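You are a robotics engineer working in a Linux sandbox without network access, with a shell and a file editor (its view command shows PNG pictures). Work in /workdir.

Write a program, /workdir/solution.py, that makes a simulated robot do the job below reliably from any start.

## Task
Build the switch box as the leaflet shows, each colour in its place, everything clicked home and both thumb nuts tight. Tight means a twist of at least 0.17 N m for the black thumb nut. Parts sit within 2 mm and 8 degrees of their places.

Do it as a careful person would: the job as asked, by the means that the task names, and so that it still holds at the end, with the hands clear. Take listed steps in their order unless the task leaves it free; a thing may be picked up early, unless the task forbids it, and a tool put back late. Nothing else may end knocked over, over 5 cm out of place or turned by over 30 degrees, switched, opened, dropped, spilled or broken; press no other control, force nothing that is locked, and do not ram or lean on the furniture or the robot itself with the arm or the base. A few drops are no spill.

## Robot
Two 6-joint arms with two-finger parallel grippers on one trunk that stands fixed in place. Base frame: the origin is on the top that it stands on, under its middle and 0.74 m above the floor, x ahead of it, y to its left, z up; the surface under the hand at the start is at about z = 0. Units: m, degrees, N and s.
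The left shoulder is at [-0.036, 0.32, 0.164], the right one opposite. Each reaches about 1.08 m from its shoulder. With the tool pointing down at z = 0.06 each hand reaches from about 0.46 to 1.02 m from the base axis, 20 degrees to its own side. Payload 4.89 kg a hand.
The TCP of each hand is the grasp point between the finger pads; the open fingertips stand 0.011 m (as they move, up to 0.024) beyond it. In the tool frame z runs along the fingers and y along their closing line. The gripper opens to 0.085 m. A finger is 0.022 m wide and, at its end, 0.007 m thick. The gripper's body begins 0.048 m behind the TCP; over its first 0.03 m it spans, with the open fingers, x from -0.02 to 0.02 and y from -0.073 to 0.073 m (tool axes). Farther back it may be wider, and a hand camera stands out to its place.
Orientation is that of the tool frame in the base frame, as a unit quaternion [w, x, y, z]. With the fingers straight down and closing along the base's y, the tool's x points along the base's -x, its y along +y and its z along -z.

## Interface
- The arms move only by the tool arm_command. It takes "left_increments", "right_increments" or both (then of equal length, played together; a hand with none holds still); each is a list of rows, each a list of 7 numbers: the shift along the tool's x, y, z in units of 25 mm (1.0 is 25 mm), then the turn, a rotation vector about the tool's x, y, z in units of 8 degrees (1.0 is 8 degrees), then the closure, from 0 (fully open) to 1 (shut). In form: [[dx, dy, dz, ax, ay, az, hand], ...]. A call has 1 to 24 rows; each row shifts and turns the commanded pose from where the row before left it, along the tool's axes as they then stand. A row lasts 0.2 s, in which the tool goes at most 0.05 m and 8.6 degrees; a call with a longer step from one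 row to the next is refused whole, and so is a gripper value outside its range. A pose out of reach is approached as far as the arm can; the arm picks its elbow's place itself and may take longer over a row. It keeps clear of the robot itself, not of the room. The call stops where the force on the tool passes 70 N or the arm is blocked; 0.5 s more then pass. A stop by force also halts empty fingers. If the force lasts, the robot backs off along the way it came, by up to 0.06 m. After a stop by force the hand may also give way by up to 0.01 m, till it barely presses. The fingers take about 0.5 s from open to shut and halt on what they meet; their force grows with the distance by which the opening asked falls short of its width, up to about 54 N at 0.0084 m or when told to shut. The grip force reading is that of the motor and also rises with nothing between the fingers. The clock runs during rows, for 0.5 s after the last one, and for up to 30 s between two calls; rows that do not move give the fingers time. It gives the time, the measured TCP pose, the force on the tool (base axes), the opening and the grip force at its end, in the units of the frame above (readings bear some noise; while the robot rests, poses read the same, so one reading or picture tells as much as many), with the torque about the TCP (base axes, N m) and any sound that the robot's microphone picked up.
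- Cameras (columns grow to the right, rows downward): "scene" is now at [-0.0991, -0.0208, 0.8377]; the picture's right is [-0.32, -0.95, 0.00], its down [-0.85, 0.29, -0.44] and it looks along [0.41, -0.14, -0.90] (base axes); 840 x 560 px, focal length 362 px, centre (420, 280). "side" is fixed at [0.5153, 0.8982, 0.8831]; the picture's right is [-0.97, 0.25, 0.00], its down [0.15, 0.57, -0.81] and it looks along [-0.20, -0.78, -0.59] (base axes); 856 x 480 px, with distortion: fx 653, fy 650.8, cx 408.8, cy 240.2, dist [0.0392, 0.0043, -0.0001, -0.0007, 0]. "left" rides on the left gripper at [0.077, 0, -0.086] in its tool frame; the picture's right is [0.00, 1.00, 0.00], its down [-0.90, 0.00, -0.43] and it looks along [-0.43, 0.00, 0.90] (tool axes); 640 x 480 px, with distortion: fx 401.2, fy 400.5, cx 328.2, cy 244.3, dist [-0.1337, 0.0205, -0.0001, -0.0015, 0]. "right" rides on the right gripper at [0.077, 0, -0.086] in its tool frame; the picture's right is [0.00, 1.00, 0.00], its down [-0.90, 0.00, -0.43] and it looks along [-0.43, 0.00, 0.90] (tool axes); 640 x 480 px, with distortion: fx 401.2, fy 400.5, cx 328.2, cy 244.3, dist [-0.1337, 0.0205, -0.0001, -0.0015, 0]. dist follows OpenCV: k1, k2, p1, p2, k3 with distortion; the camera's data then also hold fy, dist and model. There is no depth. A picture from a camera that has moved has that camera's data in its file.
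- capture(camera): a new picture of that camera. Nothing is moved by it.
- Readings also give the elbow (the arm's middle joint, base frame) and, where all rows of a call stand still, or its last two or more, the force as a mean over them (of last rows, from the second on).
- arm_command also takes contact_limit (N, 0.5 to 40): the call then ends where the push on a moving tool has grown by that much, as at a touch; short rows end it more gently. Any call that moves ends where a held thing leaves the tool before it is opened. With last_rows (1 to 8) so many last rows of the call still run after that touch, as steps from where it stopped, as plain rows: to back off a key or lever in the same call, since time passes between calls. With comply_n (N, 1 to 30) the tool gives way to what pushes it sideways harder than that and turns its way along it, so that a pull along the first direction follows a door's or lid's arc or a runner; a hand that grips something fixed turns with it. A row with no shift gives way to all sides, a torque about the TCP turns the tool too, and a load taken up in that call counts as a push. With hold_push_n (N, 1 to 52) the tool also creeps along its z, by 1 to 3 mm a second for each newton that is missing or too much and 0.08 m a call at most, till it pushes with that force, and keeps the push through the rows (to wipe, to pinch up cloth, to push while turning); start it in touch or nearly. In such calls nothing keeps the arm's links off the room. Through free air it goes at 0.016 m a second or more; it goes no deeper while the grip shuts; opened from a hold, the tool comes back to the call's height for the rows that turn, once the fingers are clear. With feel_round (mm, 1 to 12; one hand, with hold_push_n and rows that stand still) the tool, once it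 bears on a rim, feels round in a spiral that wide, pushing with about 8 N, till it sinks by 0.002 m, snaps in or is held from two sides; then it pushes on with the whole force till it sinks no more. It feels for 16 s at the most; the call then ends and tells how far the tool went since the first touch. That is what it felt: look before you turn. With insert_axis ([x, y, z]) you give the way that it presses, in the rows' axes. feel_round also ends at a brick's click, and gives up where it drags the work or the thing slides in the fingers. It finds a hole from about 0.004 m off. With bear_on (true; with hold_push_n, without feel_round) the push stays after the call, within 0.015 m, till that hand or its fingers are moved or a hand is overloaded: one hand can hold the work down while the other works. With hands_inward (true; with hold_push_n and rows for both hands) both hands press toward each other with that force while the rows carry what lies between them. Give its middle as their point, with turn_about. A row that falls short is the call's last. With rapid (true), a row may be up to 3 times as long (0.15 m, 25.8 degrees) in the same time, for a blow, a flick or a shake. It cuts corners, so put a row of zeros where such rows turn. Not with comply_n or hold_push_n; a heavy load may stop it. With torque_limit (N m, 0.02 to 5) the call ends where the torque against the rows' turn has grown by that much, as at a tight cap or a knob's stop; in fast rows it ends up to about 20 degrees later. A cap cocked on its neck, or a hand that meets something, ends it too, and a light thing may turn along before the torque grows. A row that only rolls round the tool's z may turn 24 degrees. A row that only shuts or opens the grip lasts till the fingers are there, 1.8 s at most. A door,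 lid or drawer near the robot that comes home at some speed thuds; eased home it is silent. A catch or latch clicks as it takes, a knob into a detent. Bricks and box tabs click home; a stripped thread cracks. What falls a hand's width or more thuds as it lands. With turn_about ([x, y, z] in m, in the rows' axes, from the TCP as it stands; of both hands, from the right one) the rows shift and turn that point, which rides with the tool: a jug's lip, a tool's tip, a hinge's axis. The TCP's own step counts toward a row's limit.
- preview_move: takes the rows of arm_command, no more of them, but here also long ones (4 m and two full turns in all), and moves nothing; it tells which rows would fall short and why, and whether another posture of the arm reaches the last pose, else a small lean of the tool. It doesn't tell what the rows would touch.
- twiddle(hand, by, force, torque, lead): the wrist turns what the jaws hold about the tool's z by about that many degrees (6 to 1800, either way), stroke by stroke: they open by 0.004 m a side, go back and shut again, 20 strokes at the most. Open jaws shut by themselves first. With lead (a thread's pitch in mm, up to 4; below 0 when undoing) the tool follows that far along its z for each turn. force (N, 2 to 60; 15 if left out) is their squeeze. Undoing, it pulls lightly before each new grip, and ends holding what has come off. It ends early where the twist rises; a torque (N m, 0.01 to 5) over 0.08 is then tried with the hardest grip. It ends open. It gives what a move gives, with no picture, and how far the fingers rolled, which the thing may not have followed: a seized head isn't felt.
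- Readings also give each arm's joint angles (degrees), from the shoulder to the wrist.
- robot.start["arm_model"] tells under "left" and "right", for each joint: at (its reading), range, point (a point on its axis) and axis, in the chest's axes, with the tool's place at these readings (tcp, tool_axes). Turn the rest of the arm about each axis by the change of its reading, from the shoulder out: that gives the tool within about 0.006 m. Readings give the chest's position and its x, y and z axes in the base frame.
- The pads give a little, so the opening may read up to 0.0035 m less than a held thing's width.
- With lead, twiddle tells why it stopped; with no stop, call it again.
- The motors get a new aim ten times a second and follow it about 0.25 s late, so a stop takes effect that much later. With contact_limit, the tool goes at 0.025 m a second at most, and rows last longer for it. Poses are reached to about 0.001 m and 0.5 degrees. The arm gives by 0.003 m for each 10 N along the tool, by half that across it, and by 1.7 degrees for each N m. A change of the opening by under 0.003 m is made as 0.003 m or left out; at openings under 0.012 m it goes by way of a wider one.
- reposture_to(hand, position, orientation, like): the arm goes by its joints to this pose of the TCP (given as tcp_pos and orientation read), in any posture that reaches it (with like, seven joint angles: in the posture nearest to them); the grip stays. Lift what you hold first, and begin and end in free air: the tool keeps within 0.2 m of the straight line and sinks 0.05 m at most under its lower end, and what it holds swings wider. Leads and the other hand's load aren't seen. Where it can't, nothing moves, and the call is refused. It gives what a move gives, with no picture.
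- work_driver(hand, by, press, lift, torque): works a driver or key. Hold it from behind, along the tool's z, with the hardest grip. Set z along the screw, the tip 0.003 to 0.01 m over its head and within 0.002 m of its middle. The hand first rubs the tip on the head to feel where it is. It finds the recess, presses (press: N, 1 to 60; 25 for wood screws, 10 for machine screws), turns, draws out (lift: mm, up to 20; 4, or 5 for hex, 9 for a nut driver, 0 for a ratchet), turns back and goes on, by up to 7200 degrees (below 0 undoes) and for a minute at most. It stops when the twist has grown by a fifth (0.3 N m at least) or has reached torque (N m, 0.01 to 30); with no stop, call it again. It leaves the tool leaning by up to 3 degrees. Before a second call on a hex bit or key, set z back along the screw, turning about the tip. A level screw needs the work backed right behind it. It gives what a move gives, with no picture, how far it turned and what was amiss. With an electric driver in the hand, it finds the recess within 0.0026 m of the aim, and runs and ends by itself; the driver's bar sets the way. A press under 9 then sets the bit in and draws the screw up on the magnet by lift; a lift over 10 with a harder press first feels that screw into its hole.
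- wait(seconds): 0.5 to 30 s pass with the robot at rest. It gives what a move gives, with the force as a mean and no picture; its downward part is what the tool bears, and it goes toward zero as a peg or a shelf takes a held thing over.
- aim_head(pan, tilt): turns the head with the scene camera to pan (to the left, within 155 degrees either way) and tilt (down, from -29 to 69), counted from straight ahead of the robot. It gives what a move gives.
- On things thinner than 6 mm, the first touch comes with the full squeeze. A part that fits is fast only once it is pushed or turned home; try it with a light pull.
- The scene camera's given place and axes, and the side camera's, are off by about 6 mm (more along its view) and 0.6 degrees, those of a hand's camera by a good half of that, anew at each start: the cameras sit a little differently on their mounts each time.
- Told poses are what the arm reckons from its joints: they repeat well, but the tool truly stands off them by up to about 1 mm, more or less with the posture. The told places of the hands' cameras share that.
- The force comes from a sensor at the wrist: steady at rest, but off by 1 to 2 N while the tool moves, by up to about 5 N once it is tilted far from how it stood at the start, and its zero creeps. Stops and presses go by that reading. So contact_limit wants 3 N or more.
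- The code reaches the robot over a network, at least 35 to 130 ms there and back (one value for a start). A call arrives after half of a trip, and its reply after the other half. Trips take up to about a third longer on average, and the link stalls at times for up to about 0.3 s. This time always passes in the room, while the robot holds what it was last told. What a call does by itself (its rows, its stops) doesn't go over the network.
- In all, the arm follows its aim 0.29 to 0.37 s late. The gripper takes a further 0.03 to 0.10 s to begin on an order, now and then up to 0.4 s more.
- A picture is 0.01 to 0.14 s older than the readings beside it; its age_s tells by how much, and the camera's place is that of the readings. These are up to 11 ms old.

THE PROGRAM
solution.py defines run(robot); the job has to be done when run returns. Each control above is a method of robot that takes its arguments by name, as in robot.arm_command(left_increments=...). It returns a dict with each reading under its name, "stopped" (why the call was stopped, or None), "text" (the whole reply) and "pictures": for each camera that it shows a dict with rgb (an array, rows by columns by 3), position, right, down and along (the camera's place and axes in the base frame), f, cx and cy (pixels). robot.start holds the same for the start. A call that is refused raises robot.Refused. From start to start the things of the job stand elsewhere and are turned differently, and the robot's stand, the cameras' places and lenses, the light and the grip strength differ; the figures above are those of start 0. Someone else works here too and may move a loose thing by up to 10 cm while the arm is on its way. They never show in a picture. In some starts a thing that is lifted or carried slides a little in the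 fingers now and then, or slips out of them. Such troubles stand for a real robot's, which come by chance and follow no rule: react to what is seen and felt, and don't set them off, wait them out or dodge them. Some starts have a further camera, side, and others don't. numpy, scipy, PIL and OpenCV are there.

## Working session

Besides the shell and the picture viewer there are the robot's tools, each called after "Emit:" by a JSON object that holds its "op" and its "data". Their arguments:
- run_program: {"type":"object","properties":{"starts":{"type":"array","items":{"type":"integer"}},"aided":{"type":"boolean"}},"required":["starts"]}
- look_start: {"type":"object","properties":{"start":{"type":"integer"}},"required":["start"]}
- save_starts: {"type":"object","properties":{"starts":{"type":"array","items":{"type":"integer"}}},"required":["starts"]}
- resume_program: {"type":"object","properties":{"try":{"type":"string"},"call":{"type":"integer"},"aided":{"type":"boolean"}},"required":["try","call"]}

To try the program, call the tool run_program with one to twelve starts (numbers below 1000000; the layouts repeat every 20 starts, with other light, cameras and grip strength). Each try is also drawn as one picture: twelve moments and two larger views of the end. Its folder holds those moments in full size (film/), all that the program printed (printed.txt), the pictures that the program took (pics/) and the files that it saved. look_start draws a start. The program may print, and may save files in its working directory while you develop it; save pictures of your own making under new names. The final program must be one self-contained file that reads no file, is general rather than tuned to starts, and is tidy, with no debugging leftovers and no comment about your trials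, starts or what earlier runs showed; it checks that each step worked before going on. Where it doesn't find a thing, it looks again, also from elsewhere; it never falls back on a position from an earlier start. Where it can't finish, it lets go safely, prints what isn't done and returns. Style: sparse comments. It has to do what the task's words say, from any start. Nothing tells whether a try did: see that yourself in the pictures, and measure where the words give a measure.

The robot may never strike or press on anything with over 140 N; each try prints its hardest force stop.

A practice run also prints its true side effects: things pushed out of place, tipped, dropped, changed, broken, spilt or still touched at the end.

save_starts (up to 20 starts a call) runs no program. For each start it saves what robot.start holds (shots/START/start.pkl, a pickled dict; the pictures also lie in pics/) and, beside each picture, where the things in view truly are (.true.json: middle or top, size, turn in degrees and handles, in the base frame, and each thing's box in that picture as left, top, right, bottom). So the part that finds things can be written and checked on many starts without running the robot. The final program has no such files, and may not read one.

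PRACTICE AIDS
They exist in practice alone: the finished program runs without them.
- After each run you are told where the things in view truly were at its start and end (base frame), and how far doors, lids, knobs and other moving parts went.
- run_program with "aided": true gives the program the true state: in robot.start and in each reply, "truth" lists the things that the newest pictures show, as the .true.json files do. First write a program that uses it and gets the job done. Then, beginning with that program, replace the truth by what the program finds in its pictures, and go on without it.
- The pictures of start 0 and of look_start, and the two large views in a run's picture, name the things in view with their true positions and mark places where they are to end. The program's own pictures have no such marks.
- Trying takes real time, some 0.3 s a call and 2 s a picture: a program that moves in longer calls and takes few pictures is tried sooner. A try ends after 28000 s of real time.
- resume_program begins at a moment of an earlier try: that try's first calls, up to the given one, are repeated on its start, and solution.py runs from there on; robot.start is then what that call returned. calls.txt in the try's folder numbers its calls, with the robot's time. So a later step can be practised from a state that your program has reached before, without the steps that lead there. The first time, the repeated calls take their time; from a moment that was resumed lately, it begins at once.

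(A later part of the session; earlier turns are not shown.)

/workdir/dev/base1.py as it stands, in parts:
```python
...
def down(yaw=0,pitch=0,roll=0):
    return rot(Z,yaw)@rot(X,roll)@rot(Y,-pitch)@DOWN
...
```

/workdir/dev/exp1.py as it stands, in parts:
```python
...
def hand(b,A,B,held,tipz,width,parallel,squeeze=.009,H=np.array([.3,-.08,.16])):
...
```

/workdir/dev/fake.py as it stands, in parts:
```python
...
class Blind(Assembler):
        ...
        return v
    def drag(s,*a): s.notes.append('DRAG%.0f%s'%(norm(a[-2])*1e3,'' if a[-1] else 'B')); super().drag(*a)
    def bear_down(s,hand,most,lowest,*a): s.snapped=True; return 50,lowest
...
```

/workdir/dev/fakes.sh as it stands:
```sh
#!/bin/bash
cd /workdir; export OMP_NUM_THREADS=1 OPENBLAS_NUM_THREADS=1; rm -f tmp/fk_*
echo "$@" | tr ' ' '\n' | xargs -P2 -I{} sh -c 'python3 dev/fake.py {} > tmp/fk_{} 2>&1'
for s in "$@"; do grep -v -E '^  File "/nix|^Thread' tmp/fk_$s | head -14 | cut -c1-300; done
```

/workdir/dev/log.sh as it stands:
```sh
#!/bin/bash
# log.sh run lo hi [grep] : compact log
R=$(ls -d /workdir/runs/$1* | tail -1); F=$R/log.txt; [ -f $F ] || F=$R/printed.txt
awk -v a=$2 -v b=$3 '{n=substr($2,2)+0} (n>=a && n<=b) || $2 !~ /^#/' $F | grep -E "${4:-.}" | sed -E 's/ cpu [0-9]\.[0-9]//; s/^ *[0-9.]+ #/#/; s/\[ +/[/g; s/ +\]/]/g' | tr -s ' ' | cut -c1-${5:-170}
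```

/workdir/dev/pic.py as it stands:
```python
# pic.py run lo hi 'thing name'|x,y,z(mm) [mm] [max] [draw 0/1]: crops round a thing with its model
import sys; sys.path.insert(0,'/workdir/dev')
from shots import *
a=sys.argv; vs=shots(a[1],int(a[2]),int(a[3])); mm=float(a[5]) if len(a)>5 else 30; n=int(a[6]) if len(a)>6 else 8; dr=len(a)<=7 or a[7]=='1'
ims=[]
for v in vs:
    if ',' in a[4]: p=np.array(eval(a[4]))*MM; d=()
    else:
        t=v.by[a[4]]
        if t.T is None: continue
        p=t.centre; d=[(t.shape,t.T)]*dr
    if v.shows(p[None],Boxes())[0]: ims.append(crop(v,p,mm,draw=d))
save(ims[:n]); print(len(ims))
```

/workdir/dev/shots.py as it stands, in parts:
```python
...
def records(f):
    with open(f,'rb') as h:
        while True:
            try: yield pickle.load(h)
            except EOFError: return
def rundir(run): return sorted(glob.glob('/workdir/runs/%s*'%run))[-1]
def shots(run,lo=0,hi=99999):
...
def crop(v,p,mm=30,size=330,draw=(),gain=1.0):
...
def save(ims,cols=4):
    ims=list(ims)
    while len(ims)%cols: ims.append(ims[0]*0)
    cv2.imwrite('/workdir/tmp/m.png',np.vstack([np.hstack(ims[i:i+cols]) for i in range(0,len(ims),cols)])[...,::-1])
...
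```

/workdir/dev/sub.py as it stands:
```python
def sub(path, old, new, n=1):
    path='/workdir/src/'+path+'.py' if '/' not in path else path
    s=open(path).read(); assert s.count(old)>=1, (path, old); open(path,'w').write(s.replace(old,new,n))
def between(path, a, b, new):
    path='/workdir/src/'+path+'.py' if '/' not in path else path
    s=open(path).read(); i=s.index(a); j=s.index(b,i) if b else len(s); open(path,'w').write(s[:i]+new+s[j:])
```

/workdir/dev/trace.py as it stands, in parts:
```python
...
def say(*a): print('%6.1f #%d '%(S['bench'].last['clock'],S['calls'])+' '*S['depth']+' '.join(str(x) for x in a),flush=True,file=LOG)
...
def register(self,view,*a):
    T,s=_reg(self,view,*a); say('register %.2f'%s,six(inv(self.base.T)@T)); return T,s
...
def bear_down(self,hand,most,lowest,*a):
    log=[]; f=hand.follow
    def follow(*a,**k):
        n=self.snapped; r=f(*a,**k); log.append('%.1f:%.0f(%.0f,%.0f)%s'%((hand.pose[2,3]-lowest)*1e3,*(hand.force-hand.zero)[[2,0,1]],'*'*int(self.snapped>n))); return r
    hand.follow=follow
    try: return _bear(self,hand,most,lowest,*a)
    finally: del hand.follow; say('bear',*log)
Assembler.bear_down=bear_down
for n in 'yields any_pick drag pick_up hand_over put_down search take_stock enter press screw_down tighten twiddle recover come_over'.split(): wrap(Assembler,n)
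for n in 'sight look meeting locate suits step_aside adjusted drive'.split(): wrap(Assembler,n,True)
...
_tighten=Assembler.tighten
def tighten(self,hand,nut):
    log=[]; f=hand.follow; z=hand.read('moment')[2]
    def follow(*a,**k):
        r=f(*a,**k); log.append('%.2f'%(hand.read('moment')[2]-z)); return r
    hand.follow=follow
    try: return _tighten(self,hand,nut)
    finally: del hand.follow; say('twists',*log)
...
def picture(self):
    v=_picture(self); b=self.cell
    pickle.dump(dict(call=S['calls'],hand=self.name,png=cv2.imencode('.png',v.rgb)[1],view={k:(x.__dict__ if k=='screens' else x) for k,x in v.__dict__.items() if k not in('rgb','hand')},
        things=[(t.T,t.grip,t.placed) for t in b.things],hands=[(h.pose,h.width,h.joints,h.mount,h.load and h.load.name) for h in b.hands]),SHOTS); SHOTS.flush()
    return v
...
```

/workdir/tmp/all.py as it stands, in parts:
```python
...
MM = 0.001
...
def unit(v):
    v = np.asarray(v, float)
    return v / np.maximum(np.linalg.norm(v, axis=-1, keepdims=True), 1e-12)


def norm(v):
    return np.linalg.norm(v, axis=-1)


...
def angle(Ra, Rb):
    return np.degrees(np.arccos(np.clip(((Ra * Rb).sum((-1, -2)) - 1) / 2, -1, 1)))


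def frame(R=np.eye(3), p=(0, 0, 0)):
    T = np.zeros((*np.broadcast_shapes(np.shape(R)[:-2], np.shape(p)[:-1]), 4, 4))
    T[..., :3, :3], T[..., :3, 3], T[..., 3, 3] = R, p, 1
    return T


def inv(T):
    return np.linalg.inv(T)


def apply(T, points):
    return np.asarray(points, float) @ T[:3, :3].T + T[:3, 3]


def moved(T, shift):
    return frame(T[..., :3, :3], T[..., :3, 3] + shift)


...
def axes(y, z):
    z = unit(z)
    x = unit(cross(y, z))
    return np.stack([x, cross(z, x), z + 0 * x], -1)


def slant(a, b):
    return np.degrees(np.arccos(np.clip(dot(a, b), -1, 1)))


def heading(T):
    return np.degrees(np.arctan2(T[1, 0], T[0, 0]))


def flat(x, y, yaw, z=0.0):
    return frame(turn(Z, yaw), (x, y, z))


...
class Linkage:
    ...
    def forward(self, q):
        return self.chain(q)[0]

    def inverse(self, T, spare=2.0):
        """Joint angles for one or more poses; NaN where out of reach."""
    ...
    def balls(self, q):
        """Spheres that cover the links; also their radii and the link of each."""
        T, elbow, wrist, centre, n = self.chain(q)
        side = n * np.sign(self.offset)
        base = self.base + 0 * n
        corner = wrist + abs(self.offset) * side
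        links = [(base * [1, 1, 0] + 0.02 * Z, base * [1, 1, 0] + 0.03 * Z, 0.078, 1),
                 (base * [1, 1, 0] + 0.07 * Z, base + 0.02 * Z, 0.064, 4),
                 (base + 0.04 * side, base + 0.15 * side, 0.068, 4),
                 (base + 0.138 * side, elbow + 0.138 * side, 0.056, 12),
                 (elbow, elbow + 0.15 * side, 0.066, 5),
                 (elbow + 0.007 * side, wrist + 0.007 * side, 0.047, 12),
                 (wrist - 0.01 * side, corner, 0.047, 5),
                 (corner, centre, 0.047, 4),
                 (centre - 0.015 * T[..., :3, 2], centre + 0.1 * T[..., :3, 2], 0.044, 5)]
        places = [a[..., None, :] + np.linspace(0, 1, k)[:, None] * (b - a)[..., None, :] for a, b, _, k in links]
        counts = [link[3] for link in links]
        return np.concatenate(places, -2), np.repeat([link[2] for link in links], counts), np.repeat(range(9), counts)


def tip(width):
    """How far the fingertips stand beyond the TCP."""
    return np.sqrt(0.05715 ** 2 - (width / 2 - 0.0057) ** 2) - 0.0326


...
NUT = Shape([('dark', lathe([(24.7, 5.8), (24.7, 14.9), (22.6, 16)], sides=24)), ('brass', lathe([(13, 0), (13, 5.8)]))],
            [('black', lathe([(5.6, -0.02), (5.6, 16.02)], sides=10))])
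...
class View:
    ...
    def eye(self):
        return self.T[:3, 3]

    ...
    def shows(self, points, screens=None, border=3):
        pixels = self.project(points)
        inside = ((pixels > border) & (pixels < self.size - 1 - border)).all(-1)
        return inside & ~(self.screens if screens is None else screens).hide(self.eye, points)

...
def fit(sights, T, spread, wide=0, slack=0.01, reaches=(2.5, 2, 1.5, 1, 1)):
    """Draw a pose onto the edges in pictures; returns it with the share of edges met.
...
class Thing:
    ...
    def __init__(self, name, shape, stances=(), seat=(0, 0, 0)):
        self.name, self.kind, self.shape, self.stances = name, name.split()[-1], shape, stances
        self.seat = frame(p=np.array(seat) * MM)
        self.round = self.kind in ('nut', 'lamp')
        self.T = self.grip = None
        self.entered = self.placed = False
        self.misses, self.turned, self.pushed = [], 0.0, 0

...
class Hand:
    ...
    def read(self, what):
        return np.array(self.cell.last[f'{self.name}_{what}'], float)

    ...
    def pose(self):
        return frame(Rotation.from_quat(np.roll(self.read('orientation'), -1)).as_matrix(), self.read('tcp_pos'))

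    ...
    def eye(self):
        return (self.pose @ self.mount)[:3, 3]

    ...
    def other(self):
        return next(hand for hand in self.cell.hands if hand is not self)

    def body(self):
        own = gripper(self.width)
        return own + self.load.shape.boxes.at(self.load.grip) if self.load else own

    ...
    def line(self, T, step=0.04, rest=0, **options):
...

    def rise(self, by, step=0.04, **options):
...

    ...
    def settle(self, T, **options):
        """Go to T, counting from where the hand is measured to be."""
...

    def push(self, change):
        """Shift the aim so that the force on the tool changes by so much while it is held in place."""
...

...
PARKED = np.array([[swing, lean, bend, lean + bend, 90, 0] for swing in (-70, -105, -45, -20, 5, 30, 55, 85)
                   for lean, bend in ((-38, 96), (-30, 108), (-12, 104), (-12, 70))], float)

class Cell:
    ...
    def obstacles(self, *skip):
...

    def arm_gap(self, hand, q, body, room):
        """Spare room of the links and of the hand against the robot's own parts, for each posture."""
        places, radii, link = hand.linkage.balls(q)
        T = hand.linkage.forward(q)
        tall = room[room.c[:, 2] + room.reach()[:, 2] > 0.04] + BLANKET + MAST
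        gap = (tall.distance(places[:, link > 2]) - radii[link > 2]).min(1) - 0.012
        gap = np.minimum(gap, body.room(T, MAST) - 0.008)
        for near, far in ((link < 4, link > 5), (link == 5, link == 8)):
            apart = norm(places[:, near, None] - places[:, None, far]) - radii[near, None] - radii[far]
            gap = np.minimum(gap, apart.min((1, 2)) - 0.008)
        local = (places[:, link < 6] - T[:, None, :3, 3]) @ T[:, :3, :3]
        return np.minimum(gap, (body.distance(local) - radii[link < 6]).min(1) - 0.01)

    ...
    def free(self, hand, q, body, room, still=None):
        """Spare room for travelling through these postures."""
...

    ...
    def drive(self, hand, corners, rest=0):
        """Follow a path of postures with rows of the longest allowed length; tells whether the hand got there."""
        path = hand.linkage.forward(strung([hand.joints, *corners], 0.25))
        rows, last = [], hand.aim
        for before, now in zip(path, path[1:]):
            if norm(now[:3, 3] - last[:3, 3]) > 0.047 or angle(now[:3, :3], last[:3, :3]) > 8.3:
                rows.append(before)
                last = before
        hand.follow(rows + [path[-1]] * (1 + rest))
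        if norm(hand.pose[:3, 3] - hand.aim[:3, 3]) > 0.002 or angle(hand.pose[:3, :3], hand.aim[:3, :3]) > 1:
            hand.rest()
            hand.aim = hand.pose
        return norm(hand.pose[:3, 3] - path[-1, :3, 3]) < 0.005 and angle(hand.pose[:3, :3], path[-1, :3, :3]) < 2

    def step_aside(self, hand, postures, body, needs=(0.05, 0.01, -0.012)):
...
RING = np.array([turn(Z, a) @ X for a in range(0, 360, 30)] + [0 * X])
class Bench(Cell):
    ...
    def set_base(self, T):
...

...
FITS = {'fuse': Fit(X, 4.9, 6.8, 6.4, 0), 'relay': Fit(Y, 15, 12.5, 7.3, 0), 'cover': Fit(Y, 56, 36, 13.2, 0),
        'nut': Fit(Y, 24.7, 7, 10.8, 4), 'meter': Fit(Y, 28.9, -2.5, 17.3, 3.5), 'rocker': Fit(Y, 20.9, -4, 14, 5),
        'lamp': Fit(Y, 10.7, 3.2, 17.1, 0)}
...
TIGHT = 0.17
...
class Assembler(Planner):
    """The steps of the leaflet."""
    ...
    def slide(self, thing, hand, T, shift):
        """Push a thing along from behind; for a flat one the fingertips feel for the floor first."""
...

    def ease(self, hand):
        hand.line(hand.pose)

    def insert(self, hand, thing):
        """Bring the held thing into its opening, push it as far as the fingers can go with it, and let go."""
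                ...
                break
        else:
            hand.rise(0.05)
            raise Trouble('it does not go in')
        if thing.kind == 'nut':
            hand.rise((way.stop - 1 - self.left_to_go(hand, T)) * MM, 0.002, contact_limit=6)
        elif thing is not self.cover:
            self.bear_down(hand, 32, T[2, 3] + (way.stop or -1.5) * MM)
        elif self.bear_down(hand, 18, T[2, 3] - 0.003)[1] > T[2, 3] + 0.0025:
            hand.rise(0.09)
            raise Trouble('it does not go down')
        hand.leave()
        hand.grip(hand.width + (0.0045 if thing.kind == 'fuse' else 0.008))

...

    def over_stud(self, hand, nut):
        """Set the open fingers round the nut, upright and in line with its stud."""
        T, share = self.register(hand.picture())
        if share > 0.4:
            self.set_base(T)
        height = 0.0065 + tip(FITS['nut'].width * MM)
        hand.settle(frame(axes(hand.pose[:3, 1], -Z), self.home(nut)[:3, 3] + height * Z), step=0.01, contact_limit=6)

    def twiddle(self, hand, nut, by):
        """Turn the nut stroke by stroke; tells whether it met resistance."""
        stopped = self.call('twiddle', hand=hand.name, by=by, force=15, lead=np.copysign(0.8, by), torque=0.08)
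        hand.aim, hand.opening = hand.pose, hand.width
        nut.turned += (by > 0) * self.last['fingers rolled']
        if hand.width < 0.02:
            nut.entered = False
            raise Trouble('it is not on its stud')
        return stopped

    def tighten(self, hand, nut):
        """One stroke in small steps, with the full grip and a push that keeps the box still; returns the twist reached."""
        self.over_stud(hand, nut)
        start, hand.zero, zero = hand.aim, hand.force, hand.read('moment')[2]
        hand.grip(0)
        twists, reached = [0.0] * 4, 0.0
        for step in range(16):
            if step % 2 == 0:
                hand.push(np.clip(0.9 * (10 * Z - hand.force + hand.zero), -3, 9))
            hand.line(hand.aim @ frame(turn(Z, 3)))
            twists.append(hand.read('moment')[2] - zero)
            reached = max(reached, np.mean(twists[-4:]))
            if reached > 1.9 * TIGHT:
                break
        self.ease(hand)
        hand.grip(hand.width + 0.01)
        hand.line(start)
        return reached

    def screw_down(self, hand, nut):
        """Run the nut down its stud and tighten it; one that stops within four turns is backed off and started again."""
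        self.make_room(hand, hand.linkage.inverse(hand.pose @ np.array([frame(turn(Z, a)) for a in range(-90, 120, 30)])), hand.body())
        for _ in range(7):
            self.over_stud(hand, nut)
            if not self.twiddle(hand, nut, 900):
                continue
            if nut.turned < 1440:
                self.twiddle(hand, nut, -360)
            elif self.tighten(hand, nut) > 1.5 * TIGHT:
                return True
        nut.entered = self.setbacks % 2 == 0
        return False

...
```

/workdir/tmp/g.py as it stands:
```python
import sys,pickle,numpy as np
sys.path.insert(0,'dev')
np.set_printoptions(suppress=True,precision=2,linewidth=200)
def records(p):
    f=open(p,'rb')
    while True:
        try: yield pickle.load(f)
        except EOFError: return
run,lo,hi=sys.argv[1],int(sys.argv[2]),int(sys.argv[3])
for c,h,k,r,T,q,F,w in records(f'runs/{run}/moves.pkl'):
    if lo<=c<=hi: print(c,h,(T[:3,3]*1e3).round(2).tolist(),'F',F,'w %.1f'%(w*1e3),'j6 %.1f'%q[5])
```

```bash
cd /workdir && ls runs/031_start68 | grep -v state; python3 dev/pic.py 031_start68 704 775 126,108,66 32 8; python3 tmp/g.py 031_start68 705 745 | cut -c1-70 | awk 'NR%2'; cat > tmp/t2.py <<'EOF'
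exec(open('dev/shots.py').read())
for run,lo,hi in (('031_start68',350,362),('031_start68',446,460),('031_start65',478,488)):
  for c,h,k,why,T,q,F,w in records(rundir(run)+'/moves.pkl'):
    if lo<=c<=hi: print(c,h,(T[:3,3]*1e3).round(1),F,'w %.1f'%(w*1e3),'tilt %.1f'%slant(T[:3,2],-Z),(why or '')[:40])
EOF
python3 tmp/t2.py
```

```text
calls.txt
film
film.png
log.txt
moves.pkl
ov
pics
printed.txt
shots.pkl
solution.py
6
705 left [125.3, 107.2, 94.2] F [0. 0. 1.] w 36.1 j6 -6.1
712 left [123.9, 107.8, 94.1] F [0.2 0.6 0.4] w 36.1 j6 -0.5
714 left [124.2, 108.1, 94.2] F [-1.3 -0.5  9. ] w 24.4 j6 -0.6
716 left [124.2, 108.0, 94.2] F [2.9 0.5 8.8] w 24.0 j6 -6.3
718 left [124.3, 108.0, 94.2] F [-2.2 -0.8  9.7] w 24.0 j6 -9.2
720 left [124.3, 108.0, 94.1] F [-2.6  3.4 12.4] w 24.0 j6 -12.5
722 left [124.3, 108.0, 94.1] F [-0.2  3.2 11.8] w 24.0 j6 -18.2
724 left [124.3, 108.0, 94.0] F [ 2.7 -0.2  7.8] w 24.0 j6 -21.2
726 left [124.4, 108.1, 94.0] F [-1.6 -0.7  9.5] w 24.0 j6 -24.7
728 left [124.4, 108.0, 94.0] F [-2.4 -0.2 12.4] w 24.0 j6 -29.9
730 left [124.4, 108.0, 94.0] F [3.6 2.3 8. ] w 24.0 j6 -33.0
732 left [124.5, 108.2, 93.9] F [ 0.3  0.  11.1] w 24.0 j6 -36.4
734 left [124.4, 108.3, 93.7] F [-2.2  0.4 12.5] w 24.0 j6 -42.2
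736 left [124.4, 108.3, 93.7] F [-0.6  0.   8.8] w 24.0 j6 -45.3
738 left [124.5, 108.2, 93.7] F [0.8 0.3 1.7] w 24.0 j6 -48.3
740 left [124.7, 107.1, 94.4] F [ 0.1 -0.1  1. ] w 34.1 j6 -0.5
745 left [123.1, 107.5, 92.3] F [0.7 0.2 0.5] w 37.6 j6 0.1
350 right [327.5 108.6 103.2] [0.9 0.4 0.2] w 24.9 tilt 0.6 stopped in row 6 (right hand): the force
351 right [327.5 108.5 103.2] [ 0.9 -0.1  0.1] w 24.9 tilt 0.6 
352 right [327.4 108.8 106.3] [ 0.2 -0.3 -1.3] w 24.9 tilt 0.6 
353 right [326.4 108.6 105.2] [-0.5 -0.2 -0.9] w 24.9 tilt 0.4 
354 right [326.9 108.7 103.2] [ 1.3  0.3 -0.2] w 24.9 tilt 0.4 stopped in row 5 (right hand): the force
355 right [326.8 108.6 103.3] [ 0.6 -0.3 -0.1] w 24.9 tilt 0.4 
356 right [327.  107.9 106.2] [ 0.5 -0.3 -0.1] w 24.9 tilt 0.4 
357 right [327.9 108.9 105.6] [-0.4 -0.3  0. ] w 24.9 tilt 0.6 
358 right [327.8 108.7 100.4] [ 0.5 -0.3 -0.8] w 24.9 tilt 0.6 
359 right [327.5 109.3  97.5] [-1.4  1.5  4.7] w 24.9 tilt 0.5 
360 right [327.4 109.4  97.4] [ 0.1 -0.7 -0.3] w 33.2 tilt 0.3 
361 left [449.7 251.9 323.8] [-0.5  0.2  0.2] w 85.1 tilt 0.2 
446 right [134.1 115.7 114.3] [ 0.1 -0.5 -0.3] w 24.4 tilt 1.5 
448 right [134.1 115.6 114.3] [ 0.4 -0.8  0. ] w 24.4 tilt 1.5 
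449 left [228.6 152.4 112. ] [-5.  -2.3  1.5] w 85.1 tilt 62.8 
452 right [133.9 115.7 113.1] [ 0.  -0.7  0.2] w 24.4 tilt 0.8 
453 right [133.8 115.6 109. ] [-0.4 -0.5 -0.3] w 24.4 tilt 0.8 
454 right [134.  115.7 106.8] [ 0.4 -0.9 -0.8] w 24.4 tilt 1.2 
455 right [134.1 116.  102.8] [0.6 0.1 0.8] w 24.4 tilt 1.2 stopped in row 6 (right hand): the force
456 right [134.2 116.   98.4] [ 3.4  1.9 -0.1] w 24.4 tilt 0.9 
457 right [133.3 115.3  97.6] [0.2 0.  0.2] w 31.9 tilt 1.3 
458 left [146.1  61.  545.4] [-0.3 -0.2  0.4] w 85.1 tilt 0.3 
460 right [133.9 116.4  94.7] [-0.7 -1.1 -0.3] w 31.9 tilt 0.1 
480 right [370.1  43.1 109.5] [-0.8  0.  -0.1] w 24.8 tilt 0.4 
481 right [368.7  42.5 106.4] [-0.4  0.  -0.2] w 24.8 tilt 0.8 
482 right [369.3  42.8 103.8] [-0.7  0.3 -0.4] w 24.8 tilt 0.3 
483 right [369.2  42.7  98.6] [-0.6  0.  -0.4] w 24.8 tilt 0.4 
484 right [369.1  42.5  96.6] [-0.5 -0.7  0. ] w 24.8 tilt 0.3 stopped in row 3 (right hand): the force
485 right [369.6  44.   96.2] [-0.5  0.2 -0.3] w 32.8 tilt 0.3 
486 left [450.4 252.5 324.8] [-0.8 -0.5 -0.5] w 84.8 tilt 0.2 
488 right [369.4  41.9  92.4] [-0.7  0.1 -0.2] w 32.8 tilt 0.3 
```

View /workdir/tmp/m.png

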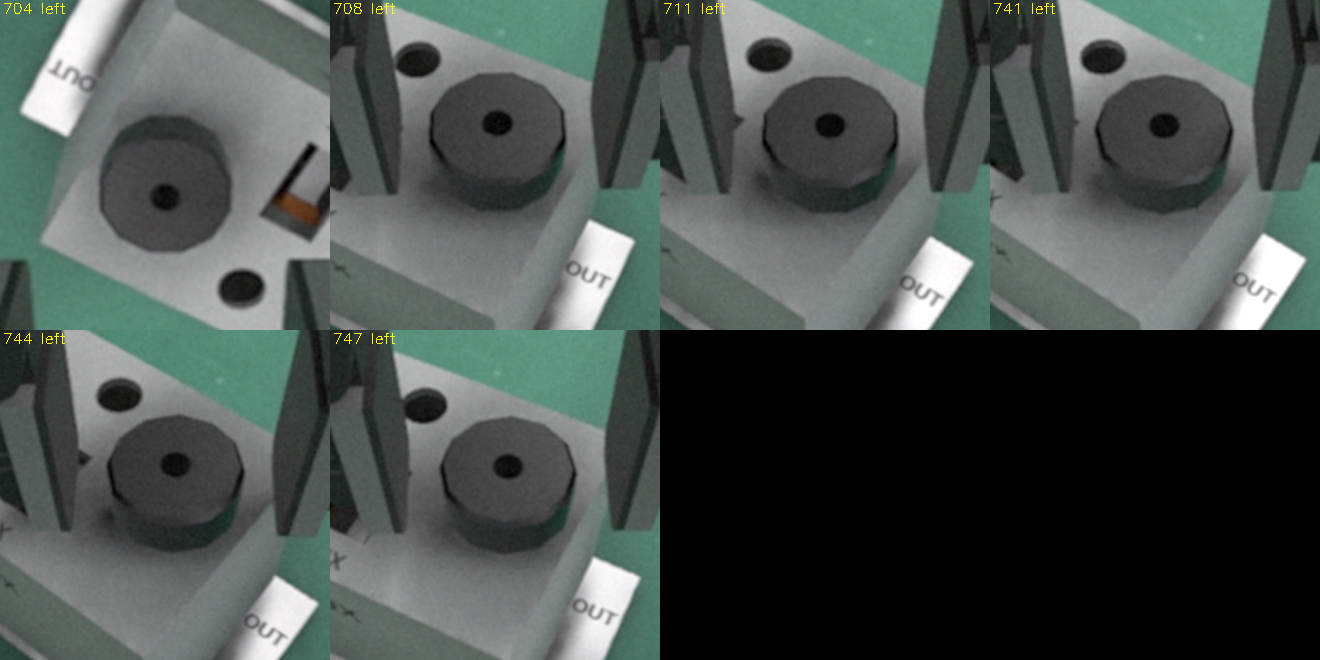

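```bash
cd /workdir && cat > tmp/t.py <<'EOF'
exec(open('dev/shots.py').read())
run='031_start68'; ims=[]
V=shots(run,335,830)
for v in V:
    if not v.by['cover'].placed: continue
    C=v.by['chassis'].T
    for loc in ((0.11,0,0.005),(0.08,0.028,0.005),(0.08,-0.028,0.005)):
        p=apply(C,loc); e=apply(inv(C),v.eye)-loc; out=np.array([1,0,0]) if loc[1]==0 else np.array([0,np.sign(loc[1]),0])
        if unit(e)@out>.35 and v.shows(p[None])[0] and norm(e)<.3: ims.append((v.call,loc,crop(v,p,38,420)))
print([(c,l[1]) for c,l,_ in ims])
pick=[i for i in ims if i[0]<712]; late=[i for i in ims if i[0]>740]
save([i[2] for i in pick[:2]+pick[len(pick)//2:len(pick)//2+1]+pick[-1:]+late[:1]+late[-1:]],3)
EOF
python3 tmp/t.py
```

```text
[(335, 0.028), (450, -0.028), (466, 0), (470, 0), (474, 0), (478, 0), (482, 0)]
```

View /workdir/tmp/m.png

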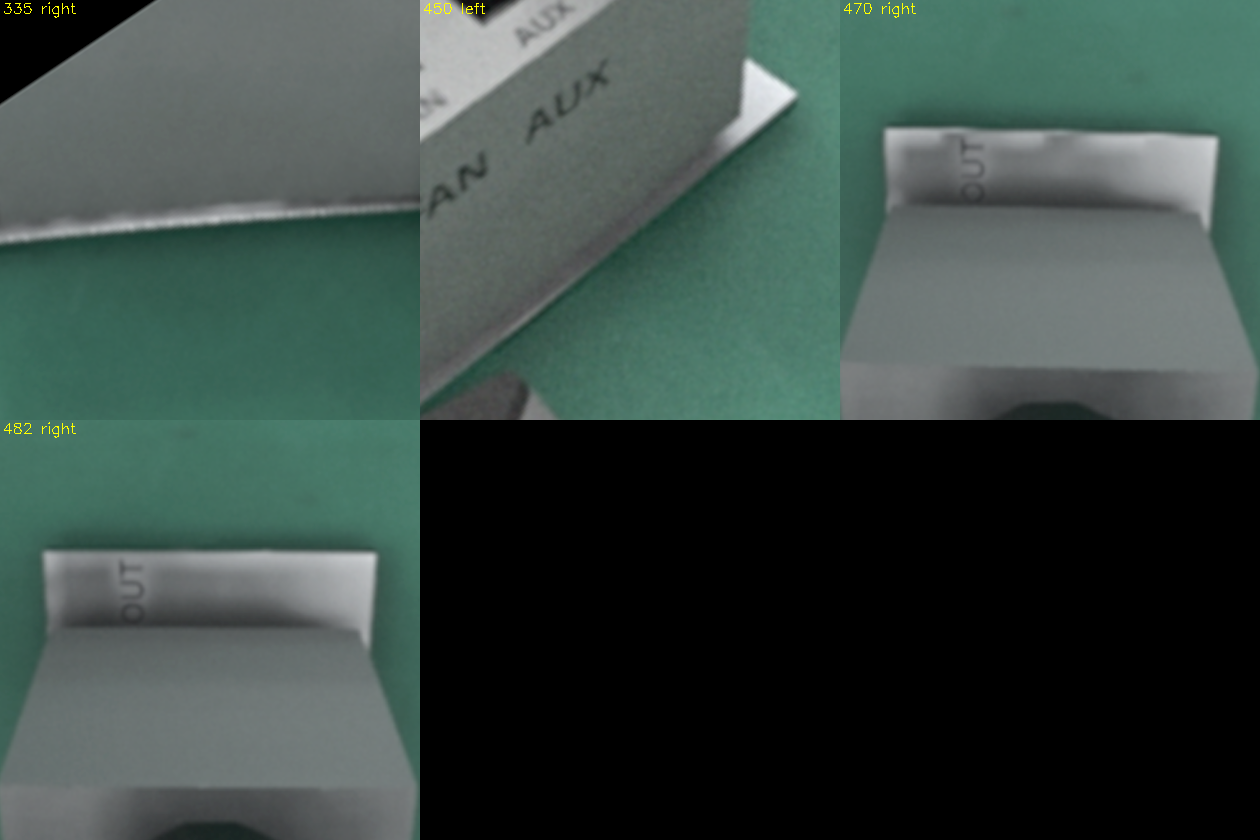

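```bash
cd /workdir && cat > tmp/t.py <<'EOF'
exec(open('dev/shots.py').read())
ims=[]
for run in ('031_start68','031_start73','031_start69','031_start78'):
  for v in shots(run,40,340):
    if v.by['cover'].placed or v.by['chassis'].T is None: continue
    C=v.by['chassis'].T
    for loc in ((0.1,0,0.005),(-0.1,0,0.005)):
        p=apply(C,loc); e=v.eye-p
        if v.shows(apply(C,np.array(loc)+0.025*RING)).all(): ims.append((norm(e),loc[0],unit(e)[2],v,p))
ims.sort(key=lambda i:i[0])
a=[i for i in ims if i[1]>0]; b=[i for i in ims if i[1]<0]
sel=[a[0],next(i for i in a if i[2]<.6),next(i for i in a[1:] if i[2]>.85),b[0],next(i for i in b if i[2]<.6),next(i for i in b[1:] if i[2]>.85)]
save([crop(i[3],i[4],38,420,gain=.6) for i in sel],3)
EOF
python3 tmp/t.py
```

```text
(no output)
```

View /workdir/tmp/m.png

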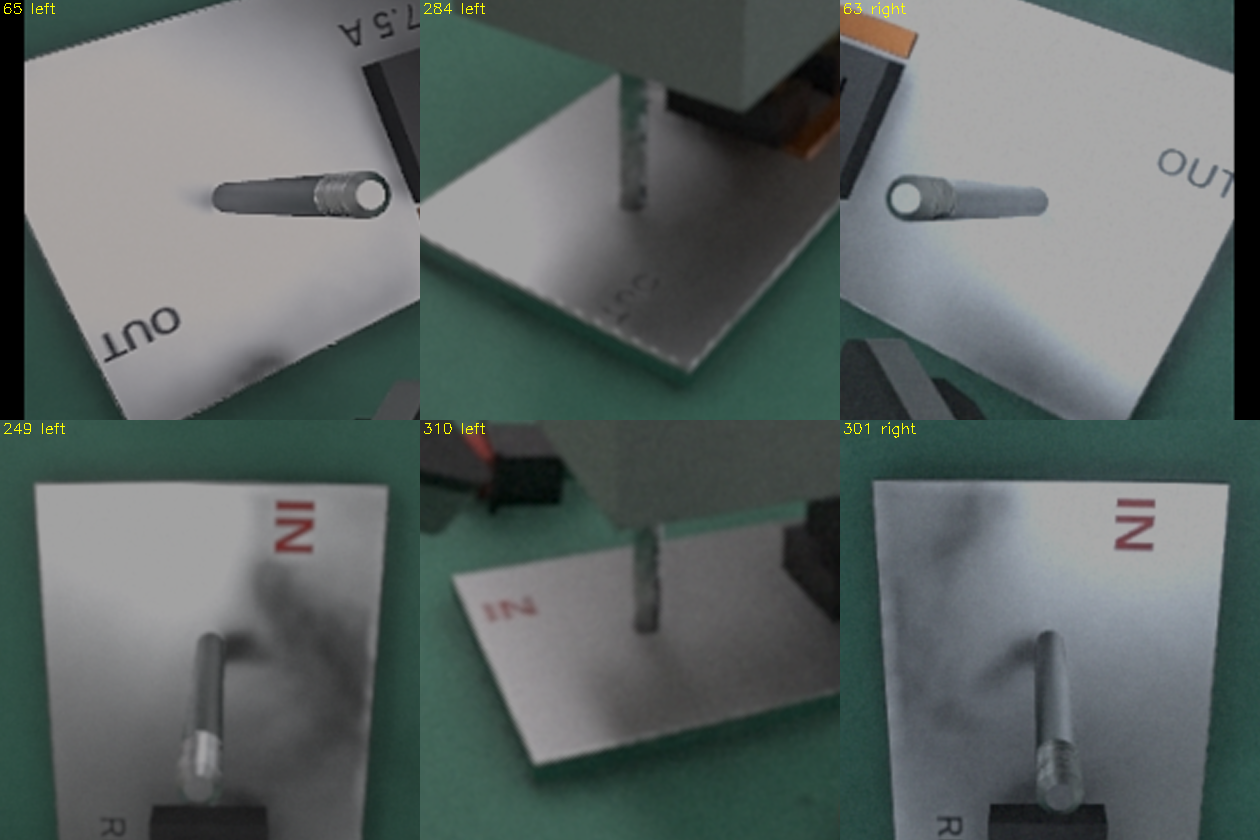

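```bash
cd /workdir && dev/log.sh 031_start74 225 975 'SETBACK|=====|gauge|enter|bear|confirm|suits|hand_over|put_down|press|drag|lift' 150 | cut -c1-150 | head -90
```

```text
#230 confirm True merit 0.21 0.20 change [2.4 1.6 1.1] at [412.1 -94.4 9.4] low 0.0 up [-0.03 0.01 1.]
#236 lift 33.9 46.2:0(1,-0) 85.7:0(0,0)
#237 gauge right 1 merit 0.22 change [-0.07 1.66 1.95 3.52 -6.65 0.63] w 4.0
#239 gauge right 1 merit 0.23 change [0.05 0. -0.05 0.04 0.18 -0.19] w 4.0
#243 gauge right 2 merit 0.12 change [0. 0. 0. 0. 0. 0.] w 4.0
#341 enter right yellow fuse -> False
#345 gauge right 2 merit 0.14 change [0. 0. 0. 0. 0. 0.] w 4.0
#443 enter right yellow fuse -> False
#444 SETBACK yellow fuse it does not go in
#444 ===== yellow fuse [412. -94. 9.]
#445 gauge right 1 merit 0.21 change [-0.24 0.02 -0.13 0.14 -0.26 0.06] w 4.0
#447 gauge right 1 merit 0.23 change [-0.1 0.06 0.12 1.15 -0.89 -1.05] w 4.0
#451 gauge right 2 merit 0.12 change [0. 0. 0. 0. 0. 0.] w 4.0
#549 enter right yellow fuse -> False
#553 gauge right 2 merit 0.17 change [-0.17 -0.08 -0.23 -0.34 -0.06 0.22] w 4.0
#651 enter right yellow fuse -> False
#652 SETBACK yellow fuse it does not go in
#659 put_down right -> None
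#659 ===== yellow fuse [140. 12. 8.]
#750 confirm False merit 0.25 0.18 change [0. 0. 0.] at [142.6 10.8 8.4] low -1.0 up [0.02 0.02 1.]
#762 confirm True merit 0.29 0.15 change [-2.6 -1.3 6.1] at [139.8 9.4 9.4] low 0.0 up [-0.02 0.02 1.]
#768 lift 34.4 46.2:-0(-0,0) 86.4:-1(-0,-1)
#768 SETBACK yellow fuse it slipped out of the fingers
#774 ===== yellow fuse [165. 30. 8.]
#778 confirm True merit 0.70 0.56 change [0.3 0.2 1.2] at [165. 29.8 9.3] low 0.1 up [0. 1. 0.02]
#784 lift 27.7 39.6:-0(-0,0) 79.7:-1(-1,1)
#785 gauge right 1 merit 0.69 change [-0.23 -0.03 -0.27 0.11 0.77 0.07] w 4.0
#785 suits right yellow fuse -> False
#790 gauge right 2 merit 0.60 change [0.07 0.02 -0.15 -0.09 -0.21 -0.05] w 4.0
#795 hand_over right yellow fuse -> True
#796 gauge left 1 merit 0.44 change [-0.2 0.02 -0.3 -0.04 0.44 0.02] w 5.2
#799 gauge left 1 merit 0.39 change [0.18 0.05 -0.22 0.33 -0.21 0.16] w 5.2
#803 gauge left 2 merit 0.31 change [-0.15 0.02 0.3 -0.12 0.12 0.01] w 5.2
#809 enter left yellow fuse -> True
#813 bear 5.8:19(1,-3) 4.2:24(0,0) 4.0:31(2,-2) 4.0:0(2,-2)
#824 bear 6.3:-0(-0,1) 5.0:8(-2,1) 4.8:18(-2,0) 4.6:28(1,-0) 2.1:30(1,-2)* 2.7:1(-0,0)
#824 press left yellow fuse -> True
#825 ===== brown fuse [446. 120. 2.]
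#829 confirm True merit 0.79 0.72 change [-0.1 -0.1 0.] at [445.8 120.3 2.2] low 0.1 up [1. 0. 0.05]
#836 lift 24.2 35.3:-2(0,0) 76.0:-2(1,1)
#837 gauge left 1 merit 0.68 change [0.11 -0. -0.25 0.14 -1.05 -0.] w 18.5
#837 suits left brown fuse -> False
#841 gauge left 2 merit 0.66 change [0.1 0. -0.21 -0.02 0.79 0.] w 18.5
#846 hand_over left brown fuse -> True
#847 gauge right 1 merit 0.35 change [0.46 0.01 -1.04 -0.07 0.39 0.02] w 4.8
#847 suits right brown fuse -> False
#847 hand_over right brown fuse -> False
#852 put_down right -> None
#856 confirm True merit 0.78 0.60 change [0.3 -0. 0.4] at [149.2 7.2 2.6] low 0.4 up [1. -0. 0.05]
#863 lift 24.4 36.3:-3(0,0) 76.2:-2(-0,0)
#864 gauge right 1 merit 0.34 change [-0.48 -0.04 -0.61 0.03 -0.53 -0.11] w 18.5
#864 suits right brown fuse -> False
#869 gauge right 2 merit 0.51 change [0.15 -0.02 -0.26 -0.66 -0.3 -0.15] w 18.5
#874 hand_over right brown fuse -> True
#875 gauge left 1 merit 0.44 change [0.68 -0.14 -0.57 0.43 0.11 -0.21] w 5.2
#878 gauge left 1 merit 0.36 change [0.21 0.03 -0.4 0.21 0.4 0.13] w 5.2
#882 gauge left 2 merit 0.28 change [-0.63 0.09 0.92 2.8 -0.38 0.48] w 5.2
#882 suits left brown fuse -> False
#882 SETBACK brown fuse it sits badly in the hand
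#883 ===== brown fuse [149. 7. 2.]
#884 gauge left 1 merit 0.34 change [0.37 0.02 -0.39 -0.3 0.53 -0.03] w 5.2
#884 suits left brown fuse -> False
#884 hand_over left brown fuse -> False
#891 put_down left -> None
#895 confirm True merit 0.70 0.57 change [-0.1 -0. -0.] at [127.5 -8.3 2.1] low 0.0 up [1. -0. 0.05]
#902 lift 26.4 38.6:-2(0,0) 78.1:-2(-0,0)
#903 gauge left 1 merit 0.38 change [0.29 -0.02 -0.6 0. -0.64 -0.07] w 18.5
#903 suits left brown fuse -> False
#903 hand_over left brown fuse -> False
#908 put_down left -> None
#913 confirm True merit 0.66 0.69 change [-0.1 -0. 0.8] at [145.6 15. 2.9] low 0.8 up [1. -0. 0.06]
#920 lift 24.6 35.9:-2(-0,-1) 76.3:-2(-0,-0)
#921 gauge left 1 merit 0.67 change [-0.11 0.02 -0.33 -0.25 -1.16 0.31] w 18.5
#921 suits left brown fuse -> False
#925 gauge left 2 merit 0.61 change [0.13 -0.02 -0.23 0.1 -0.02 0.18] w 18.5
#930 hand_over left brown fuse -> True
#931 gauge right 1 merit 0.36 change [0.39 0.15 -0.3 -0.49 0.25 0.3] w 5.2
#934 gauge right 1 merit 0.38 change [0.04 -0.01 -0.06 -0.02 -0.39 -0.05] w 5.2
#938 gauge right 2 merit 0.26 change [-0.39 -0.03 0.59 0.06 -0.13 -0.06] w 5.2
#944 enter right brown fuse -> True
#949 bear 5.2:19(-0,2) 4.6:29(-0,0) 4.1:27(4,7) 3.5:32(-1,-1) 3.5:-2(0,-0)
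#969 bear 6.9:0(-0,0) 5.5:7(-1,-1) 4.6:16(-0,-0) 3.8:26(-0,-4) 3.7:35(2,-3) 3.3:44(3,-2) 3.3:46(5,-3) 3.3:47(2,5) 3.3:50(2,2) 3.2:54(-1,-0) 3.2:58(1,1
#969 press right brown fuse -> False
#970 SETBACK brown fuse it is not home
#970 ===== brown fuse [304. 78. 19.]
```

```bash
cd /workdir && cat runs/031*/log.txt | grep -E 'gauge \w+ 2|enter \w+ .* ->' | awk '/gauge/{m=$7} /enter/{print m, $NF=="" , $(NF-2), $(NF-4)}' | sort -n | head -16 | tr '\n' ';'; cat > tmp/e4.py <<'EOF'
import sys; sys.path.insert(0,'dev')
from sub import *
sub('b_kin','base + 0.02 * Z, 0.064, 4)','base + 0.02 * Z, 0.073, 4)')
sub('b_kin','(elbow, elbow + 0.15 * side, 0.066, 5)','(elbow, elbow + 0.15 * side, 0.077, 5)')
sub('f_hand','''radii[link < 6]).min(1) - 0.01)''','''radii[link < 6]).min(1) - 0.016)''')
sub('f_hand','''((-38, 96), (-30, 108), (-12, 104), (-12, 70))], float)''','''((-38, 96), (-30, 108), (-12, 104), (-12, 70)) if swing < 60 or lean < -20], float)''')
sub('f_hand','''        return norm(hand.pose[:3, 3] - path[-1, :3, 3]) < 0.005 and angle(hand.pose[:3, :3], path[-1, :3, :3]) < 2
''','''        arrived = norm(hand.pose[:3, 3] - path[-1, :3, 3]) < 0.005 and angle(hand.pose[:3, :3], path[-1, :3, :3]) < 2
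        if not arrived:
            self.unwind(hand)
        return arrived

    def unwind(self, hand):
        """Take the roomiest posture close by, so that the robot's own guard lets the arm move again."""
        steps = self.random.normal(size=(200, 6)) * [2, 2, 2, 5, 5, 5]
        gaps = [self.free(hand, hand.joints + k * steps, hand.body(), self.obstacles(), hand.other.joints) for k in (0.25, 0.5, 1)]
        ends = hand.linkage.forward(hand.joints + steps)
        hand.line(ends[np.argmax(np.sum(gaps, 0) - np.isnan(hand.linkage.inverse(ends)[:, 0]))], 0.02, contact_limit=8)
''')
sub('i_job','''        elif self.bear_down(hand, 18, T[2, 3] - 0.003)[1] > T[2, 3] + 0.0025:
''','''        elif not self.shuffle_down(hand, T):
''')
sub('i_job','''    def ease(self, hand):''','''    def shuffle_down(self, hand, T):
        """Bed the cover; where it hangs on a stud, it is moved in small circles till it drops. Tells whether it is down."""
        for radius in (1.0, 1.5, 2.0, 0):
            left = (self.bear_down(hand, 18, T[2, 3] - 0.003)[1] - T[2, 3]) / MM
            if left < 0.7 or not radius:
                return left < 1.2 + 0.3 * self.setbacks
            hand.push(10 * Z)
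            hand.follow([moved(hand.aim, radius * MM * way) for way in RING[[*range(12), 0, 1, 2, 12]]])

    def ease(self, hand):''')
between('i_job','    def over_stud','    def twiddle','''    def over_stud(self, hand, nut):
        """Set the open fingers round the nut, upright and in line with its stud; returns its height above the cover (mm)."""
        view = hand.picture()
        T, share = self.register(view)
        if share > 0.4:
            self.set_base(T)
        home = self.home(nut)
        hand.settle(frame(axes(hand.pose[:3, 1], -Z), home[:3, 3] + (0.0065 + tip(FITS['nut'].width * MM)) * Z), step=0.01, contact_limit=6)
        fits = [fit([(view, NUT, np.eye(4), view.screens)], moved(home, up * MM * Z), (0.15, 0.15, 2, 0.2, 0.2, 0.1), 6) for up in (0.5, 2.5, 4.5)]
        return (max(fits, key=lambda f: f[1])[0] - home)[2, 3] / MM

''')
sub('i_job','''        nut.turned += (by > 0) * self.last['fingers rolled']
''','')
sub('i_job','''    def tighten(self, hand, nut):''','''    def tighten(self, hand):''')
sub('i_job','''        self.over_stud(hand, nut)
        start, hand.zero''','''        start, hand.zero''')
sub('i_job','one that stops within four turns is backed off','one that stops short of the cover is backed off')
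sub('i_job','''            if nut.turned < 1440:
                self.twiddle(hand, nut, -360)
            elif self.tighten(hand, nut) > 1.5 * TIGHT:''','''            if self.over_stud(hand, nut) > 2 + self.setbacks / 2:
                self.twiddle(hand, nut, -360)
            elif self.tighten(hand) > 1.5 * TIGHT:''')
sub('e_find',"self.misses, self.turned, self.pushed = [], 0.0, 0","self.misses, self.pushed = [], 0")
sub('/workdir/dev/trace.py',"def tighten(self,hand,nut):","def tighten(self,hand):")
sub('/workdir/dev/trace.py',"_tighten(self,hand,nut)","_tighten(self,hand)")
sub('/workdir/dev/trace.py',"any_pick drag pick_up","any_pick slide unwind shuffle_down over_stud pick_up")
sub('/workdir/dev/fake.py',"def drag(s,*a): s.notes.append('DRAG%.0f%s'%(norm(a[-2])*1e3,'' if a[-1] else 'B')); super().drag(*a)","def slide(s,*a): s.notes.append('PUSH%.0f'%(norm(a[-1])*1e3)); super().slide(*a)")
EOF
python3 tmp/e4.py; grep -n "PARKED" src/*.py | cut -c1-170; ls runs/031_start73/state*; cat dev/build.sh
```

```text
0.12 0 False fuse;0.12 0 False fuse;0.14 0 False fuse;0.17 0 False fuse;0.20 0 True fuse;0.20 0 True fuse;0.22 0 True fuse;0.22 0 True fuse;0.24 0 True fuse;0.25 0 True fuse;0.25 0 True fuse;0.25 0 True fuse;0.26 0 True fuse;0.26 0 True fuse;0.26 0 True fuse;0.26 0 True fuse;src/f_hand.py:163:PARKED = np.array([[swing, lean, bend, lean + bend, 90, 0] for swing in (-70, -105, -45, -20, 5, 30, 55, 85)
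src/f_hand.py:277:        spots = sorted(PARKED + [0, 0, 0, 0, 0, np.clip(start[5], -150, 150)], key=lambda q: effort(q, start))
src/g_bench.py:59:            stills = [max(PARKED[::4], key=lambda still: self.mutual_gap(hand, ends, body, still, hand.other.body()).sum())]
src/h_grasp.py:74:                    and any(self.mutual_gap(hand, q, body, still, gripper(0.05)).min() > -0.005 for still in PARKED[::4]))
runs/031_start73/state150.pkl
runs/031_start73/state212.pkl
runs/031_start73/state269.pkl
runs/031_start73/state313.pkl
runs/031_start73/state34.pkl
runs/031_start73/state343.pkl
runs/031_start73/state409.pkl
runs/031_start73/state441.pkl
runs/031_start73/state462.pkl
runs/031_start73/state47.pkl
runs/031_start73/state521.pkl
runs/031_start73/state586.pkl
runs/031_start73/state622.pkl
runs/031_start73/state666.pkl
runs/031_start73/state714.pkl
runs/031_start73/state76.pkl
runs/031_start73/state760.pkl
runs/031_start73/state805.pkl
runs/031_start73/state851.pkl
runs/031_start73/state911.pkl
runs/031_start73/state956.pkl
#!/bin/bash
cd /workdir; cat src/[a-z]_*.py "$@" > solution.py; python3 -m py_compile solution.py && wc -l solution.py
```

```bash
cd /workdir && cat > tmp/r.py <<'EOF'
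RESUME=('031_start73',313)
UNTIL='second nut'
_sd=Assembler.shuffle_down
def shuffle_down(self,hand,T):
    r=_sd(self,hand,T); home=self.home(self.cover); P=hand.pose; P[2,3]=T[2,3]
    for dx,dy,a in ((1.2,0,0),(0,1.2,0),(-1,-1,0),(0,0,.7),(0,-.8,.4),(-1.4,0,0),(0,0,-.7),(0,1.6,0)):
        hand.rise(.007); say('offset',dx,dy,a)
        hand.line(home@flat(dx*MM,dy*MM,a,.007)@inv(home)@P,rest=1); hand.zero=hand.force
        r=_sd(self,hand,T); say('now at',((hand.pose-P)[:3,3]@home[:3,:3]*1e3).round(2),'yaw %.2f'%(heading(hand.pose@inv(P))))
        P=hand.pose; P[2,3]=T[2,3]
    return r
Assembler.shuffle_down=shuffle_down
EOF
dev/build.sh dev/trace.py tmp/r.py; export OMP_NUM_THREADS=1 OPENBLAS_NUM_THREADS=1; (dev/fakes.sh 0 1 2 3 4 5 6 7 8 9 10 11 12 13 14 15 16 17 18 19 > tmp/fakes.txt 2>&1 &)
```

```text
2258 solution.py
```

Emit:
{"op": "resume_program", "data": {"try": "031_start73", "call": 313}}

```text
start 73: the program ran to its end; ended at 1204 s after 407 calls; force stops 0; side effects: none; picture: runs/032_start73/film.png
truly, at the start (base frame, m): steel chassis middle [0.195, 0.173, 0.036], turned -45.0 degrees; grey cover middle [0.358, 0.161, 0.028], turned -93.0 degrees; brown blade fuse middle [0.422, -0.012, 0.002], turned 16.0 degrees; red blade fuse middle [0.055, -0.067, 0.002], turned 95.0 degrees; blue blade fuse middle [0.375, -0.037, 0.002], turned -134.0 degrees; yellow blade fuse middle [0.105, 0.033, 0.002], turned -167.0 degrees; plug-in relay middle [0.161, -0.06, 0.008], turned 163.0 degrees; black thumb nut middle [0.276, -0.267, 0.008], turned -168.0 degrees; black thumb nut middle [0.394, -0.257, 0.008], turned -46.0 degrees; panel voltmeter middle [0.276, 0.005, 0.011], turned -135.0 degrees; red rocker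 switch middle [0.446, -0.126, 0.007], turned -33.0 degrees; green rocker switch middle [0.352, 0.021, 0.007], turned -97.0 degrees; yellow rocker switch middle [0.375, -0.193, 0.007], turned -67.0 degrees; blue rocker switch middle [0.055, -0.156, 0.007], turned 155.0 degrees; red pilot lamp middle [0.093, -0.023, 0.006], turned -42.0 degrees; green pilot lamp middle [0.509, -0.015, 0.006], turned -163.0 degrees
truly, at the end (base frame, m): steel chassis middle [0.158, 0.198, 0.036], turned -44.0 degrees; grey cover middle [0.157, 0.197, 0.033], turned -44.0 degrees; brown blade fuse middle [0.203, 0.155, 0.017], turned -44.0 degrees; red blade fuse middle [0.168, 0.188, 0.017], turned -44.0 degrees; blue blade fuse middle [0.15, 0.205, 0.017], turned -44.0 degrees; yellow blade fuse middle [0.185, 0.171, 0.017], turned -44.0 degrees; plug-in relay middle [0.12, 0.233, 0.023], turned -44.0 degrees; black thumb nut middle [0.276, -0.267, 0.008], turned -168.0 degrees; black thumb nut middle [0.087, 0.264, 0.069], turned -74.0 degrees; panel voltmeter middle [0.276, 0.005, 0.011], turned -135.0 degrees; green rocker switch middle [0.352, 0.021, 0.007], turned -97.0 degrees; blue rocker switch middle [0.055, -0.156, 0.007], turned 155.0 degrees; red pilot lamp middle [0.092, -0.024, 0.006], turned -106.0 degrees; yellow pilot lamp middle [0.195, -0.281, 0.006], turned -116.0 degrees; blue pilot lamp middle [0.115, -0.181, 0.006], turned 103.0 degrees; switch box leaflet middle [0.508, 0.239, 0.133], turned -89.0 degrees
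cover: it does not go down
cover: the box is not where it was
first nut: the box is not where it was
```

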